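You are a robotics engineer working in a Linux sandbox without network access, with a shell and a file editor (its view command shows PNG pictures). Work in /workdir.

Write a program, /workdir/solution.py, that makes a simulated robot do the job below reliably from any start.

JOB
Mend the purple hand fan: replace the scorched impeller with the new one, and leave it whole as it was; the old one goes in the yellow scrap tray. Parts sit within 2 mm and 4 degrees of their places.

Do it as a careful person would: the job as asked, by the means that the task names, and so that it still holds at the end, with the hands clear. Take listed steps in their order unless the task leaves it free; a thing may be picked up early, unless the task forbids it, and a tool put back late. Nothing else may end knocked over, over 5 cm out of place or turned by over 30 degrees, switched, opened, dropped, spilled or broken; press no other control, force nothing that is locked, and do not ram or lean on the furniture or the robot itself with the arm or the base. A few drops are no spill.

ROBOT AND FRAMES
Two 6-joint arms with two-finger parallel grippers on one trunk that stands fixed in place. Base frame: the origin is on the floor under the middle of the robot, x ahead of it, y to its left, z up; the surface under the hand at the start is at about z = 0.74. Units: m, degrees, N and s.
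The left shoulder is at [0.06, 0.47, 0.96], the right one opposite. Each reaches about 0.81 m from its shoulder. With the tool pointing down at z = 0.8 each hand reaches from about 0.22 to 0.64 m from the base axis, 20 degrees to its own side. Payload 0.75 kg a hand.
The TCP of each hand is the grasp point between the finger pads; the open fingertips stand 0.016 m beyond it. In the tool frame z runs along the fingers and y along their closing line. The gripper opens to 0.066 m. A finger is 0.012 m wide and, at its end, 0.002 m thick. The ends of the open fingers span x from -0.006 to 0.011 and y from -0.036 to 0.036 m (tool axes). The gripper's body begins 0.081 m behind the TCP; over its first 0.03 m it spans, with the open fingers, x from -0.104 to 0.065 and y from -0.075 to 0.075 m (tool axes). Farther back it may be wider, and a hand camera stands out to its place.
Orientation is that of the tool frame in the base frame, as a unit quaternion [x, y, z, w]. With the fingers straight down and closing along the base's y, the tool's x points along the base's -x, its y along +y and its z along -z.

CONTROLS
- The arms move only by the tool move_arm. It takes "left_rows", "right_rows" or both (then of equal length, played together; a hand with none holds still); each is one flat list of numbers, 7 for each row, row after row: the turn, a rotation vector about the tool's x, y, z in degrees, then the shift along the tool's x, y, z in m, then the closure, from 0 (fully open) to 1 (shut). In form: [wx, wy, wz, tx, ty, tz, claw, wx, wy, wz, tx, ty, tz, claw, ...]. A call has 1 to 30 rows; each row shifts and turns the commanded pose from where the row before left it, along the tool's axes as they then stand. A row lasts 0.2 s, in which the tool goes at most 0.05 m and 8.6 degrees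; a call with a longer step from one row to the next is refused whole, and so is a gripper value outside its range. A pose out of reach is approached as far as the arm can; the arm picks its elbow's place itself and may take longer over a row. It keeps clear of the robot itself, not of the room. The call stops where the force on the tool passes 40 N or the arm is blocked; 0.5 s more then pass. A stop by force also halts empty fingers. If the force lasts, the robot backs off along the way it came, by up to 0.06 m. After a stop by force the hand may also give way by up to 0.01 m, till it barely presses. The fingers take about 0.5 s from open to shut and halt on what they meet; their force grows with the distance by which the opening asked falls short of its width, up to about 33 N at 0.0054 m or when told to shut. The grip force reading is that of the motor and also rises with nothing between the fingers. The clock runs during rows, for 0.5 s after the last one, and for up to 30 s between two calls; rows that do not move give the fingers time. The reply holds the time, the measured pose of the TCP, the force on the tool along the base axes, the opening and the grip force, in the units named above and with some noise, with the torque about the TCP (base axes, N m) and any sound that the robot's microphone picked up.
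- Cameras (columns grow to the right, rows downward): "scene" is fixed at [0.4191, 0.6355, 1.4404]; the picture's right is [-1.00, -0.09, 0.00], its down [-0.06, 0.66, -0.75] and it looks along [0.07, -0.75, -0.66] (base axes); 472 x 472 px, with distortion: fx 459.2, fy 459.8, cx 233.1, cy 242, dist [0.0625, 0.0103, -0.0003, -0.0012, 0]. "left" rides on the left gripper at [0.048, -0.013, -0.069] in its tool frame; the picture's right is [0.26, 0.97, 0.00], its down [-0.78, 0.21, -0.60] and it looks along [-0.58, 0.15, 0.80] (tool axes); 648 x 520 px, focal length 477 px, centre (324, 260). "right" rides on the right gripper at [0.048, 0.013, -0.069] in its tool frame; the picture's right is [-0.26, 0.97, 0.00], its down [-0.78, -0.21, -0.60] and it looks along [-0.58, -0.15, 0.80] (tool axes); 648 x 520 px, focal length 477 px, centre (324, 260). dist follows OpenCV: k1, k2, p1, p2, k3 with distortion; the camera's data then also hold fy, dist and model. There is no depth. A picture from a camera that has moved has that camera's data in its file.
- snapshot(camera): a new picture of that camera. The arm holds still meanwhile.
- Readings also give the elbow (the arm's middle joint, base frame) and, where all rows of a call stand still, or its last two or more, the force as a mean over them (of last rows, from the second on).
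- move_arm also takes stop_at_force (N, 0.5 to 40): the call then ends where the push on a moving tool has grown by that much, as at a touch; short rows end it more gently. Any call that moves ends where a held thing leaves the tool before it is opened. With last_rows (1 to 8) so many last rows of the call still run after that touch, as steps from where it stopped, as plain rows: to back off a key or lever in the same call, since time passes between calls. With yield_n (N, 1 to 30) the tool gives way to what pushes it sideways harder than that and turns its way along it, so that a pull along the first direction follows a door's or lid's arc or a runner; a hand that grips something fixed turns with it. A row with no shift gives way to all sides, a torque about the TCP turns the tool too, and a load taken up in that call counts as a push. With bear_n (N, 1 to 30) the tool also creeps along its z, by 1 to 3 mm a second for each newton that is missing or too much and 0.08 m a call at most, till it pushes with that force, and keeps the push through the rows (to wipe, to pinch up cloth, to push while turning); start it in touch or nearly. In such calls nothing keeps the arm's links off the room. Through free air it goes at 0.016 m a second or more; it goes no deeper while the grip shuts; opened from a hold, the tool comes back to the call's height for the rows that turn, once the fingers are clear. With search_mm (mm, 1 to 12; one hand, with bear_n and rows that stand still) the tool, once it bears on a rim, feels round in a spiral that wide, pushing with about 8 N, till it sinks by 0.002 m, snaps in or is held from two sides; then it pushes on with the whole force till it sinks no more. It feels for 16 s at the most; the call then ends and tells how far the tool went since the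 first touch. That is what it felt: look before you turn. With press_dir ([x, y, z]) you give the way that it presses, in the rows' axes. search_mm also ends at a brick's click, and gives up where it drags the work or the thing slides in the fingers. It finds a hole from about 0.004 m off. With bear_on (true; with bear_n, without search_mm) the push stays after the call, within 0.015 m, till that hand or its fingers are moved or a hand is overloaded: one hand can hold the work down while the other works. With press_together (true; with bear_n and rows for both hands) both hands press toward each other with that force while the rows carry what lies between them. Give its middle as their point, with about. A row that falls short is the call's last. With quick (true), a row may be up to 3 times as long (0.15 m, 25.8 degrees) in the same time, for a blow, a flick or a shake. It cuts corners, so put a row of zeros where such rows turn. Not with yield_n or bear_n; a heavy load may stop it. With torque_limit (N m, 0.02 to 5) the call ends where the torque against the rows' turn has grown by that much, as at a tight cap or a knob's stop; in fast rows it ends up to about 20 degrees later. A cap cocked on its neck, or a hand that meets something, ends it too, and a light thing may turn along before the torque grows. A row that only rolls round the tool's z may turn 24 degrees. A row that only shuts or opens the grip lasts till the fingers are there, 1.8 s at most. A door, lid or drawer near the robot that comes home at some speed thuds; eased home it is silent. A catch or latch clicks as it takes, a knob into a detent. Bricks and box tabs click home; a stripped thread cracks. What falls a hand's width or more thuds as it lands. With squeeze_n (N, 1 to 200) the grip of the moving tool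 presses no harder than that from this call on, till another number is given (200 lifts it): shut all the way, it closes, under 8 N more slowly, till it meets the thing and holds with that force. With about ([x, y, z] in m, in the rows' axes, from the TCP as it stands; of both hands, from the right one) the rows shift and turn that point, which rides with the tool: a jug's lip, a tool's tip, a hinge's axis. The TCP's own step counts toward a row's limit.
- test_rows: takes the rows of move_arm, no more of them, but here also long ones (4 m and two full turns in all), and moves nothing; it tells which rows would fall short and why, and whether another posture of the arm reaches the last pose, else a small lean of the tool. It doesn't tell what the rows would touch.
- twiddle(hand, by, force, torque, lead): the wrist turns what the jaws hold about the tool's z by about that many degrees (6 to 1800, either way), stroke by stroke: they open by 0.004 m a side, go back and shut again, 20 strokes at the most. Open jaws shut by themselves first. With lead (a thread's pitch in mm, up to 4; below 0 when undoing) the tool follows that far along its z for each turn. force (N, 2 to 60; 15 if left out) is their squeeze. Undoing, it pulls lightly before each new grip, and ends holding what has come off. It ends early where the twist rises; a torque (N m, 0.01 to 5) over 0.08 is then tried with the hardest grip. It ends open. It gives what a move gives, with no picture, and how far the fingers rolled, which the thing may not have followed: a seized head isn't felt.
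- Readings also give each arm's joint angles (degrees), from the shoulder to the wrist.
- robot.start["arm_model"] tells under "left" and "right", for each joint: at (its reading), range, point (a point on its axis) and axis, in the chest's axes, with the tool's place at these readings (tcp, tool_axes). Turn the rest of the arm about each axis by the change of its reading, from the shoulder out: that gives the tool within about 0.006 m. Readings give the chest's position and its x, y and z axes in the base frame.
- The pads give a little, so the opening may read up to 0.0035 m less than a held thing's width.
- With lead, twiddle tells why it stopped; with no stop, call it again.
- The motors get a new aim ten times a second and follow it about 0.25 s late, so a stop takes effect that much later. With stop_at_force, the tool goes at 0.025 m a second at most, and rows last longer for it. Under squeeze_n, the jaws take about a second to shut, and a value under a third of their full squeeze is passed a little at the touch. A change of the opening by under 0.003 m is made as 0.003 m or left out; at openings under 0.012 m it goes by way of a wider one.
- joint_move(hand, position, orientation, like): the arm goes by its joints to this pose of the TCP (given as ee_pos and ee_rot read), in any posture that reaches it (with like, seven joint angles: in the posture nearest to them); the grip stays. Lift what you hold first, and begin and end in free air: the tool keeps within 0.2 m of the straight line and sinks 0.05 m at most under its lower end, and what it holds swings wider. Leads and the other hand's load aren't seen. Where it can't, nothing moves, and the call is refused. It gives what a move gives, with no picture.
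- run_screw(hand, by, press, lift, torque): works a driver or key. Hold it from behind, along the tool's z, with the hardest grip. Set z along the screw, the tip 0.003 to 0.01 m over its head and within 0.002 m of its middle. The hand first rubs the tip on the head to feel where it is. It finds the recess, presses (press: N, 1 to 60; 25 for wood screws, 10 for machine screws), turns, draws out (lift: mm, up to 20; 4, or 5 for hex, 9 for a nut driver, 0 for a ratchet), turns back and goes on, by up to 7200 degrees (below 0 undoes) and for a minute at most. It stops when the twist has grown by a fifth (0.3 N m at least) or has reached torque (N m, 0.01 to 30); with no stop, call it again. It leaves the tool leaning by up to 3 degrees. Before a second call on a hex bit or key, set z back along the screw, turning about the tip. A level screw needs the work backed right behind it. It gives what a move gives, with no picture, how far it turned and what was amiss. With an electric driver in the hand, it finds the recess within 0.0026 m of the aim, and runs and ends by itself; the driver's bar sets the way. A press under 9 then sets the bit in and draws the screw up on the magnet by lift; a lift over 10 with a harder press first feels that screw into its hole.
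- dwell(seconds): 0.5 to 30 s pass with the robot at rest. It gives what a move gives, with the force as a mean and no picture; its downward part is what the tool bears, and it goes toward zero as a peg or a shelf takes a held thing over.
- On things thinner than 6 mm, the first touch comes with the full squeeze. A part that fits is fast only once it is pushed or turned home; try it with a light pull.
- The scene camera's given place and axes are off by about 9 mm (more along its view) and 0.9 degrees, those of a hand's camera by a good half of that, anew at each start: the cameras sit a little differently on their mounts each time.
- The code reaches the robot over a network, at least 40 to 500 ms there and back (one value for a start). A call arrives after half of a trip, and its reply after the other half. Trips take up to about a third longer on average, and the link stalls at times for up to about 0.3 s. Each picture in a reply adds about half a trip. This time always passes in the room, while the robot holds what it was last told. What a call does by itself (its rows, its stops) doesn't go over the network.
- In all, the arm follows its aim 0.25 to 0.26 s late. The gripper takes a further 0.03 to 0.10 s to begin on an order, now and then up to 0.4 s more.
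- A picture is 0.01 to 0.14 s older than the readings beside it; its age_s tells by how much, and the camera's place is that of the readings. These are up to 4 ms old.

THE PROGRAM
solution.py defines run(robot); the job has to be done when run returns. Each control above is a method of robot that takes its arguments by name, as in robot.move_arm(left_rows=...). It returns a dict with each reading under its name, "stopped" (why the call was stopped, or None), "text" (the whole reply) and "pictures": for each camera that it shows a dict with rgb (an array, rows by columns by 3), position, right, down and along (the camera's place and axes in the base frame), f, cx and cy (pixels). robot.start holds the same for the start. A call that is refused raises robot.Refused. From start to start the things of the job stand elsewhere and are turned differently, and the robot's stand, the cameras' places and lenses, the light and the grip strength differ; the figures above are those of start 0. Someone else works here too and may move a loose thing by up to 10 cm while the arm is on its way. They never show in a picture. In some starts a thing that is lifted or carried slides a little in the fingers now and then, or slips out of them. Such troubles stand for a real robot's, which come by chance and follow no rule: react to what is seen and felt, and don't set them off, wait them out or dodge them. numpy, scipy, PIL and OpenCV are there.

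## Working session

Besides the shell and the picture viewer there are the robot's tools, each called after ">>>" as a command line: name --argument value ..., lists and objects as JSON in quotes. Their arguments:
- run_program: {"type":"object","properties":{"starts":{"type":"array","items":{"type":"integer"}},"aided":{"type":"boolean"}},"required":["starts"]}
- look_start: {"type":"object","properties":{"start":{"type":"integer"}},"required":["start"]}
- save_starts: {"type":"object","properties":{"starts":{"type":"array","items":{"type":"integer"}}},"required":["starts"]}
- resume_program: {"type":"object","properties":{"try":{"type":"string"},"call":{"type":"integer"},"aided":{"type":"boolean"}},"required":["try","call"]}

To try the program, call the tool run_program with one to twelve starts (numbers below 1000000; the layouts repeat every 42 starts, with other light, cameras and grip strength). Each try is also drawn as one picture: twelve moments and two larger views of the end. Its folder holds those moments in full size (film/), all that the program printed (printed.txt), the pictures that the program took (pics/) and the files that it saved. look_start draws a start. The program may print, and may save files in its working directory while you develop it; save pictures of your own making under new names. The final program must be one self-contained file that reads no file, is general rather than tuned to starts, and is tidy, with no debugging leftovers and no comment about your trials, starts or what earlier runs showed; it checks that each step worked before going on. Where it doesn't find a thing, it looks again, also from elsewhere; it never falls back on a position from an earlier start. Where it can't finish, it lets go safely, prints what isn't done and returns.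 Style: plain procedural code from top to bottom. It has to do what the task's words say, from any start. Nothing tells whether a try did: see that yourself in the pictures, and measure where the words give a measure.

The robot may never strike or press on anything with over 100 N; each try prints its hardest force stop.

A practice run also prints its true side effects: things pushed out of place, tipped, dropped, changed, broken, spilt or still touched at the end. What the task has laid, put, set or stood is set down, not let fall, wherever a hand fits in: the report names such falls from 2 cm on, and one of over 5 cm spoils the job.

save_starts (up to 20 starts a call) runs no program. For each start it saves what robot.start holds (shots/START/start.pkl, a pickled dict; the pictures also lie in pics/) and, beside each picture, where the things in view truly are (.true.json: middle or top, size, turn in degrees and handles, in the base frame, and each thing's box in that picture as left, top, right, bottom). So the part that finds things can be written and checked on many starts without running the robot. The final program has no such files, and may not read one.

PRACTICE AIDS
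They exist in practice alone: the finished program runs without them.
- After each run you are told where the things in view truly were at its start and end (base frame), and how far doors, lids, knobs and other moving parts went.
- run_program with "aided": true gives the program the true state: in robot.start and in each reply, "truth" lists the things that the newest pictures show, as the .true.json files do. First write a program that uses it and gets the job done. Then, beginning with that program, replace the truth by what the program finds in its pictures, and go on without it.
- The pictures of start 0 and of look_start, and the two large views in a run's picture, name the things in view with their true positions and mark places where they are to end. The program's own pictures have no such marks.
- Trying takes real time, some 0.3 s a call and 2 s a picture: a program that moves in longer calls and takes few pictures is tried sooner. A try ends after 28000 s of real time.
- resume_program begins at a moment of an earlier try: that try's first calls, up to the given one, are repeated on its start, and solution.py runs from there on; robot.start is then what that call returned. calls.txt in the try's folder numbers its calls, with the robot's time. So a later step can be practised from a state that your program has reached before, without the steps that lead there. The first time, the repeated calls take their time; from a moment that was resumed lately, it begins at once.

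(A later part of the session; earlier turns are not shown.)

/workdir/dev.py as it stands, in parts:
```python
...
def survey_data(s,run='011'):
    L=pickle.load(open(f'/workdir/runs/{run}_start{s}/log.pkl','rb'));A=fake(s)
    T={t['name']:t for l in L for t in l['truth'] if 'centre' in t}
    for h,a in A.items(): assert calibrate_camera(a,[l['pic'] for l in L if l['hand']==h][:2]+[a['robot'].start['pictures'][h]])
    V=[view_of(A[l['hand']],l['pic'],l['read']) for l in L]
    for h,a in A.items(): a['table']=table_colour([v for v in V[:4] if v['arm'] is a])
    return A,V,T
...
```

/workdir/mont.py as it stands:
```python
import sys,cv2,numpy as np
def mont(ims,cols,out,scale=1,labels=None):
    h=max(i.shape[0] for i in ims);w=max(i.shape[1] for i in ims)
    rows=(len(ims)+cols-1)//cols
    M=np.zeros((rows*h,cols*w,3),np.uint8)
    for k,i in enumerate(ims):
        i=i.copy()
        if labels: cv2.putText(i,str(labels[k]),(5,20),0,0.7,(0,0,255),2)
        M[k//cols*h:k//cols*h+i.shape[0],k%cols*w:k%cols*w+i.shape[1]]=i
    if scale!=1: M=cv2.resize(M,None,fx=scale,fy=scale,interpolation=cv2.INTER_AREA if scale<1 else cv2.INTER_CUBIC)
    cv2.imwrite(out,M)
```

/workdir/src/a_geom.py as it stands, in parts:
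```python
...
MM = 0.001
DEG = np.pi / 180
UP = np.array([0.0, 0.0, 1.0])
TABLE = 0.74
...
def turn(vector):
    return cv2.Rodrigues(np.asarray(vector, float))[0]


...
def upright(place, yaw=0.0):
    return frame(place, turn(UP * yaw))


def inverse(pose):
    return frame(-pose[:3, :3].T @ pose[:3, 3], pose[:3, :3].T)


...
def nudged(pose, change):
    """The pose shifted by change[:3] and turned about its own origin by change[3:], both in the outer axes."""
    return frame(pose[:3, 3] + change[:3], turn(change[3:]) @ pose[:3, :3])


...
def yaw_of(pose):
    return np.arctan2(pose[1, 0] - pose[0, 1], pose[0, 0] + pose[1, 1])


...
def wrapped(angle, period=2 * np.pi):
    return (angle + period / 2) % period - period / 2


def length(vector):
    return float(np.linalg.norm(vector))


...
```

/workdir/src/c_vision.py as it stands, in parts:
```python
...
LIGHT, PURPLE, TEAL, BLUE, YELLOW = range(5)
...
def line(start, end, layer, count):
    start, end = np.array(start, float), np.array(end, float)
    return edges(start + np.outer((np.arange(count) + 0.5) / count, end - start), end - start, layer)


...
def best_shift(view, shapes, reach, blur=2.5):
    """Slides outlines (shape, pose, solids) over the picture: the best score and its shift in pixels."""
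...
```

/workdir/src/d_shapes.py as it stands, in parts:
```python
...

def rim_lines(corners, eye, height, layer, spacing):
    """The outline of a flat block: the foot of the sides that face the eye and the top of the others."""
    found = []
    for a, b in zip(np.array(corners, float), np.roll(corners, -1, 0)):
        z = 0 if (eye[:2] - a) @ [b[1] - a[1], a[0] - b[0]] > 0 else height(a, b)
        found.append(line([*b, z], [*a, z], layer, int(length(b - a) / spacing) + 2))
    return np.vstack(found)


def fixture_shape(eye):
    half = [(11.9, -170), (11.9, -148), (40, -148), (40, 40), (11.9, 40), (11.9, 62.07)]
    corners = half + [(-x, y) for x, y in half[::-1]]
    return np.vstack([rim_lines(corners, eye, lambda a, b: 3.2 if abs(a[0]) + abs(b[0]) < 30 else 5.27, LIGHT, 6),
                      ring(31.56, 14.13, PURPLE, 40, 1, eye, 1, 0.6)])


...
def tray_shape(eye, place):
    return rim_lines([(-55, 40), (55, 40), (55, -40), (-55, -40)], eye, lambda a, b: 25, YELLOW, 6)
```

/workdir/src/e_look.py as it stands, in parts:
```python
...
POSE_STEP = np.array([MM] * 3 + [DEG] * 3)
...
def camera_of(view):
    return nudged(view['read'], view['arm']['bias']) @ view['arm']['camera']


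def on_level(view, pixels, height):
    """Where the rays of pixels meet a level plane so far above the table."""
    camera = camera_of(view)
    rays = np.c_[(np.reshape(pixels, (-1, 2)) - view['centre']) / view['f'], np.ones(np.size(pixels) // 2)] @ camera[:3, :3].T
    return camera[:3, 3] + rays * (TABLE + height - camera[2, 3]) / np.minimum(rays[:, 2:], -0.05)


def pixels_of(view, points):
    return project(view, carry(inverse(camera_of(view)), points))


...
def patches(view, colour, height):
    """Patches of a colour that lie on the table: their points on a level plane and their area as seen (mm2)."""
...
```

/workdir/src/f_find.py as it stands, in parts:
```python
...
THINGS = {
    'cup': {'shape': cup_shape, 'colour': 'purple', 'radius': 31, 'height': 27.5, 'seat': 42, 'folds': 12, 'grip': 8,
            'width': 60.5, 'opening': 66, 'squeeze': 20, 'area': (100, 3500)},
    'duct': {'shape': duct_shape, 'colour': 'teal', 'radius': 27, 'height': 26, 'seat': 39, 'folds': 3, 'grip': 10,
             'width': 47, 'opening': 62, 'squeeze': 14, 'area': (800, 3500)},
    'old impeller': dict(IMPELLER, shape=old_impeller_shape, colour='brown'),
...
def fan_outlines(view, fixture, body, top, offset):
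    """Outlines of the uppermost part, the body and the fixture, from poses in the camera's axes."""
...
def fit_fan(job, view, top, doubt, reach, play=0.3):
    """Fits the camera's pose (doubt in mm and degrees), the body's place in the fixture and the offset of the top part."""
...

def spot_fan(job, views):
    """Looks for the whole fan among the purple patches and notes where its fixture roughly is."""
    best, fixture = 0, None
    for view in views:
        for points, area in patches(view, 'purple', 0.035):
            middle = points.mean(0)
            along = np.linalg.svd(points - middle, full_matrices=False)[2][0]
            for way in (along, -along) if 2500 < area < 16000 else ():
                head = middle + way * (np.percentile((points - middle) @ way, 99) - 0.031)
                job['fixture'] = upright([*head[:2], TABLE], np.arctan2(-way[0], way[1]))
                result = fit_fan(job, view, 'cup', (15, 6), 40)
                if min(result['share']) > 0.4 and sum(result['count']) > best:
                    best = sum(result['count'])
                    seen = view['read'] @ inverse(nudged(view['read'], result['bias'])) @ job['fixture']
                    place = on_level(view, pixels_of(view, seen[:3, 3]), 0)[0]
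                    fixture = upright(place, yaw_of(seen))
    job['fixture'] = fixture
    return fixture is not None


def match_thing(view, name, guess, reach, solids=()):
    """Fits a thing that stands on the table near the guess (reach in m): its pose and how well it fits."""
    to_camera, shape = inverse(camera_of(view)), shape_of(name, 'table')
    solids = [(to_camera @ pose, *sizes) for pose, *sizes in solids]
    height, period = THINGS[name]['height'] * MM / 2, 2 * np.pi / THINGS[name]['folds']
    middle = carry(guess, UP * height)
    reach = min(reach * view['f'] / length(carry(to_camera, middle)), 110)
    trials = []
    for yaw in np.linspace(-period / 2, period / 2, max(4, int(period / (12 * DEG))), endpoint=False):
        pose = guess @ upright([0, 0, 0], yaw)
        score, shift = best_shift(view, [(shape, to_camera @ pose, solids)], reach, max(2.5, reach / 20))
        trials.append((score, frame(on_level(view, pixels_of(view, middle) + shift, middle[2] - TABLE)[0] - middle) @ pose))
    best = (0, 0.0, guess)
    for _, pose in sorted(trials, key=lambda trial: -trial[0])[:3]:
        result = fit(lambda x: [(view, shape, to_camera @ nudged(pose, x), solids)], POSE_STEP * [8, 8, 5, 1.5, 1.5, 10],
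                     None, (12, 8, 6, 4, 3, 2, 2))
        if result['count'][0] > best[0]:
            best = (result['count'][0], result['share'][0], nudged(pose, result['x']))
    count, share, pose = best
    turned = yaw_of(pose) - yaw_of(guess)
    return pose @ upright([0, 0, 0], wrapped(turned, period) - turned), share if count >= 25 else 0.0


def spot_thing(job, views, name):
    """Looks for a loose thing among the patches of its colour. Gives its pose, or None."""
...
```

View /workdir/v/a.png

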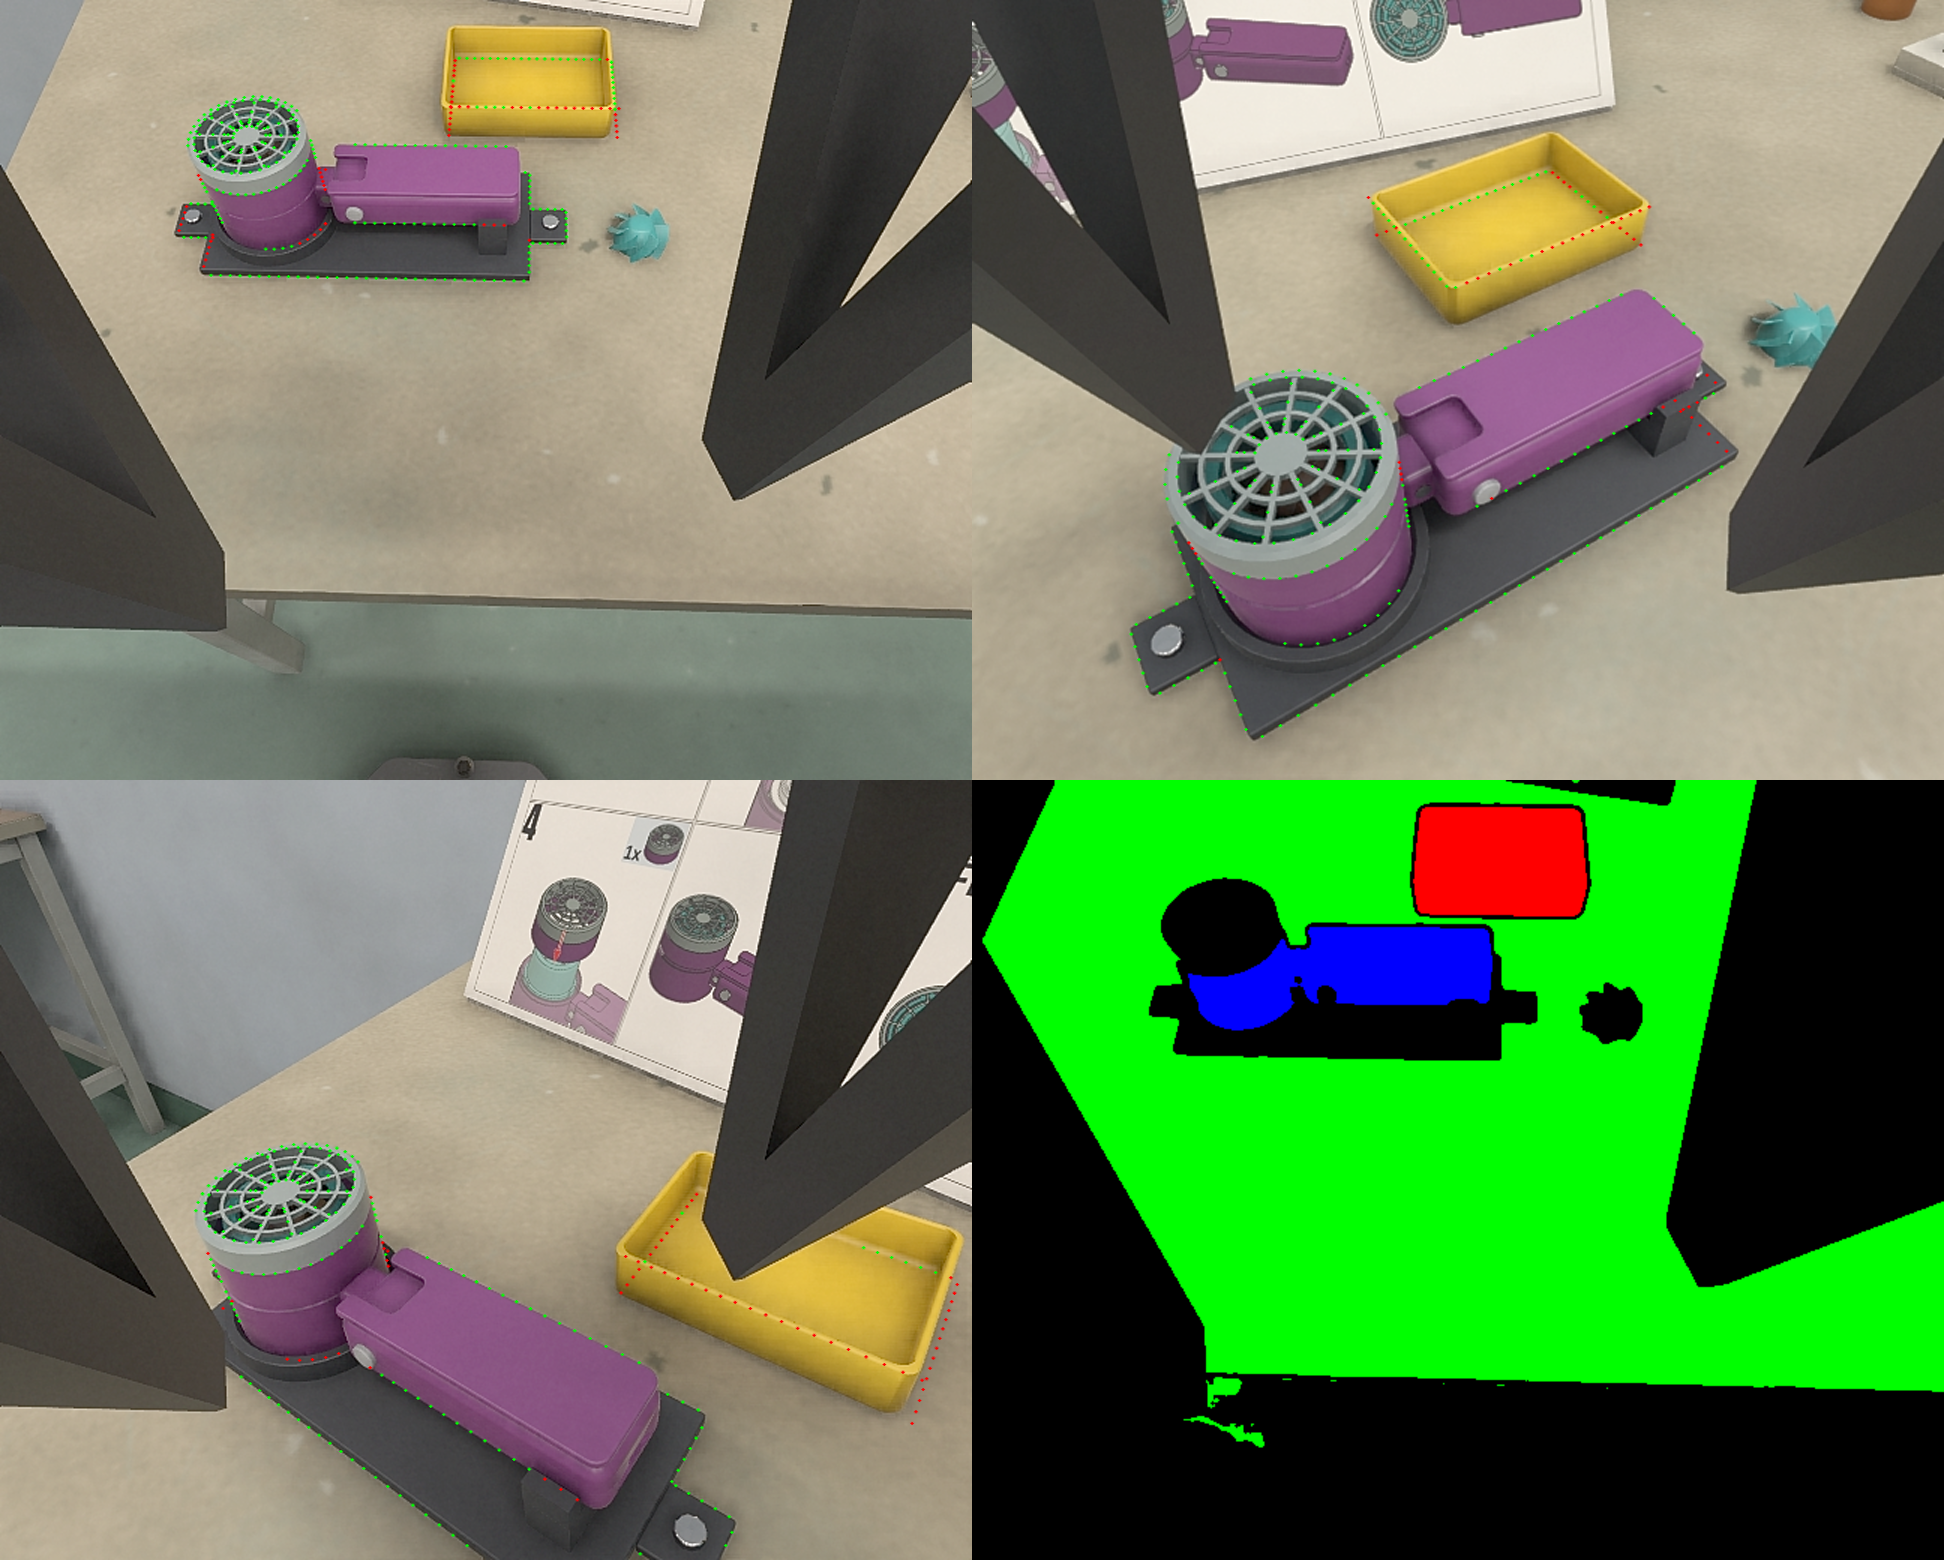

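```bash
cd /workdir; python3 - <<'E'
s=open('src/d_shapes.py').read()
s=s.replace('''def rim_lines(corners, eye, height, layer, spacing):
    """The outline of a flat block: the foot of the sides that face the eye and the top of the others."""''','''def block_outline(corners, eye, height, layer, sense):
    """The outline of a flat block (corners anticlockwise): the foot of the sides facing the eye, the top of the others."""''')
s=s.replace("found.append(line([*b, z], [*a, z], layer, int(length(b - a) / spacing) + 2))","found.append(line(*[[*a, z], [*b, z]][::sense], layer, int(length(b - a) / 6) + 2))")
s=s.replace("half = [(11.9, -170), (11.9, -148), (40, -148)","half = [(11.9, -174), (11.9, -152), (40, -152)")
s=s.replace("rim_lines(corners, eye, lambda a, b: 3.2 if abs(a[0]) + abs(b[0]) < 30 else 5.27, LIGHT, 6)","block_outline(corners, eye, lambda a, b: 3.2 if abs(a[0]) + abs(b[0]) < 30 else 5.27, LIGHT, -1)")
s=s.replace("rim_lines([(-55, 40), (55, 40), (55, -40), (-55, -40)], eye, lambda a, b: 25, YELLOW, 6)","block_outline([(-55, -40), (55, -40), (55, 40), (-55, 40)], eye, lambda a, b: 25, YELLOW, 1)")
open('src/d_shapes.py','w').write(s)
s=open('src/f_find.py').read()
a=s.index('def spot_fan');b=s.index('def match_thing')
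s=s[:a]+'''def spot_fan(job, views):
    """Looks for the whole fan among the purple patches and notes where its fixture roughly is."""
    best, found = 0, None
    for view in views:
        to_camera = inverse(camera_of(view))
        for points, area in patches(view, 'purple', 0.035):
            if not 2500 < area < 16000:
                continue
            middle, trials = points.mean(0), []
            along = np.linalg.svd(points - middle, full_matrices=False)[2][0]
            for yaw in np.r_[-15:16:5, 165:196:5] * DEG:
                way = turn(UP * yaw) @ along
                head = middle + way * (np.percentile((points - middle) @ way, 99) - 0.031)
                guess = upright([*head[:2], TABLE], np.arctan2(-way[0], way[1]))
                outlines = fan_outlines(view, to_camera @ guess, to_camera @ guess, 'cup', np.zeros(6))
                trials.append((best_shift(view, outlines, 40)[0], guess))
            job['fixture'] = max(trials, key=lambda trial: trial[0])[1]
            result = fit_fan(job, view, 'cup', (15, 6), 40)
            if min(result['share']) > 0.4 and sum(result['count']) > best:
                seen = view['read'] @ inverse(nudged(view['read'], result['bias'])) @ job['fixture']
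                best, found = sum(result['count']), upright(on_level(view, pixels_of(view, seen[:3, 3]), 0)[0], yaw_of(seen))
    job['fixture'] = found
    return found is not None


'''+s[b:]
open('src/f_find.py','w').write(s)
E
cat > t7.py <<'E'
from dev import *
import time
for s in(1,4,7,9,11,24,25,29):
    A,V,T=survey_data(s);sv=V[:4];t0=time.time()
    job=dict(body=np.eye(4),places={})
    ok=spot_fan(job,sv);c=np.r_[T['rear cup']['centre'][:2],.74]
    print(s,'fan',ok and (job['fixture'][:3,3]-c)/MM,ok and round(yaw_of(job['fixture'])/DEG,1),round(time.time()-t0,1))
    job['fixture']=upright(c)
    for v in (V[4],V[7]):
        r=fit_fan(job,v,'cup',(10,5),60);v['arm']['bias']=r['bias'];print('  ',r['bias']/POSE_STEP,r['body'][:2,3]/MM,np.array(r['share']))
    for n,tn in(('tray','yellow scrap tray'),('new impeller','new impeller'),('duct',0),('cup',0),('old impeller',0)):
        p=spot_thing(job,sv,n)
        if p is not None: job['places'][n]=p
        if tn or p is not None: print('  ',n,None if p is None else ((p[:3,3]-np.r_[T[tn]['centre'][:2],.74])/MM,round(wrapped(yaw_of(p)/DEG-T[tn]['yaw']-90*(n!='tray'),360/THINGS[n]['folds']),1)) if tn else p[:3,3],end='')
    print()
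E
python3 t7.py
```

```text
1 fan [-26.46 -21.37   0.  ] -3.8 0.9
   [ 0.47 -3.58 -1.39  1.68 -3.23  2.79] [-0.44  0.14] [0.96 0.92 0.95]
   [-2.02  0.74  0.66  0.45 -0.51  0.24] [-0.6   0.18] [0.97 0.87 0.99]
   tray (array([ 5.91, -2.81,  3.72]), np.float64(-0.4))   new impeller (array([ 4.16, -1.65,  1.33]), np.float64(0.3))
4 fan [  6.9  -22.48   0.  ] -1.1 1.3
   [ 1.85  3.57 -0.55  3.19 -0.38 -1.56] [-0.48  0.15] [0.95 0.94 0.94]
   [-1.8   2.17  3.42  1.65 -0.25  1.23] [-0.34 -0.  ] [0.96 0.86 0.99]
   tray (array([15.01, -0.9 , -3.02]), np.float64(0.7))   new impeller (array([ 8.23, -6.64,  4.55]), np.float64(0.2))
7 fan [-14.11   0.46   0.  ] -0.5 0.9
   [-2.13 -3.78  1.06 -0.14 -1.89  0.4 ] [-0.68  0.23] [0.95 0.94 0.94]
   [-1.66 -0.09  3.01  1.73  1.51 -3.87] [-0.46  0.06] [0.98 0.89 0.96]
   tray (array([ 3.09,  8.25, -4.59]), np.float64(0.7))   new impeller (array([-0.89, -3.66, -0.58]), np.float64(0.0))
9 fan [-17.2   -5.87   0.  ] 2.2 1.0
   [ 3.14  2.03 -0.19  2.89 -1.43 -2.44] [-0.46  0.11] [0.95 0.94 0.93]
   [-0.18 -2.8   0.22 -0.44  0.89  1.97] [-0.43  0.05] [0.98 0.87 0.99]
   tray (array([-2.65,  1.5 , -3.12]), np.float64(-0.6))   new impeller (array([ 1.13, -3.12, -0.24]), np.float64(-0.9))
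11 fan [8.91 7.16 0.  ] -1.2 0.7
   [-4.   -3.   -0.15 -1.53 -0.33  1.33] [-0.61  0.28] [0.96 0.92 0.92]
   [-1.82 -0.02  0.84  1.87  1.22 -2.43] [-0.52 -0.  ] [0.98 0.79 0.98]
   tray (array([ 4.79,  4.97, -5.52]), np.float64(0.6))   new impeller (array([0.95, 1.9 , 0.6 ]), np.float64(-0.2))
24 fan [-2.87  9.01  0.  ] 1.2 0.8
   [-3.5  -5.06  1.31 -0.68 -0.92 -1.54] [-0.52  0.11] [0.96 0.94 0.96]
   [-0.78 -3.95  1.33  0.32  1.27  0.52] [-0.61  0.09] [0.98 0.84 0.99]
   tray (array([ 3.42, -6.8 , -1.26]), np.float64(-1.7))   new impeller (array([ 6.96, -3.15, -5.72]), np.float64(-1.1))
25 fan [-4.6   0.21  0.  ] 4.6 1.1
   [ 2.59  5.51 -1.35  3.02 -0.27 -4.65] [-0.53  0.18] [0.94 0.92 0.95]
   [ 1.36 -2.93 -2.35 -4.01 -1.32  5.98] [-0.44 -0.  ] [0.76 0.77 0.98]
   tray (array([ 1.15,  1.36, -7.49]), np.float64(-0.8))   new impeller (array([-1.83,  2.82, -0.15]), np.float64(-0.8))
29 fan [28.05 -6.05  0.  ] -1.0 1.1
   [ 3.75  4.24 -5.45  3.43 -2.05  0.02] [-0.53  0.14] [0.96 0.94 0.94]
   [-1.75 -3.9   2.26  1.76  2.91 -0.92] [-0.57  0.08] [0.98 0.82 0.99]
   tray (array([ 4.35, -3.95, -4.39]), np.float64(-0.5))   new impeller (array([-0.21,  0.44, -2.45]), np.float64(0.5))
```

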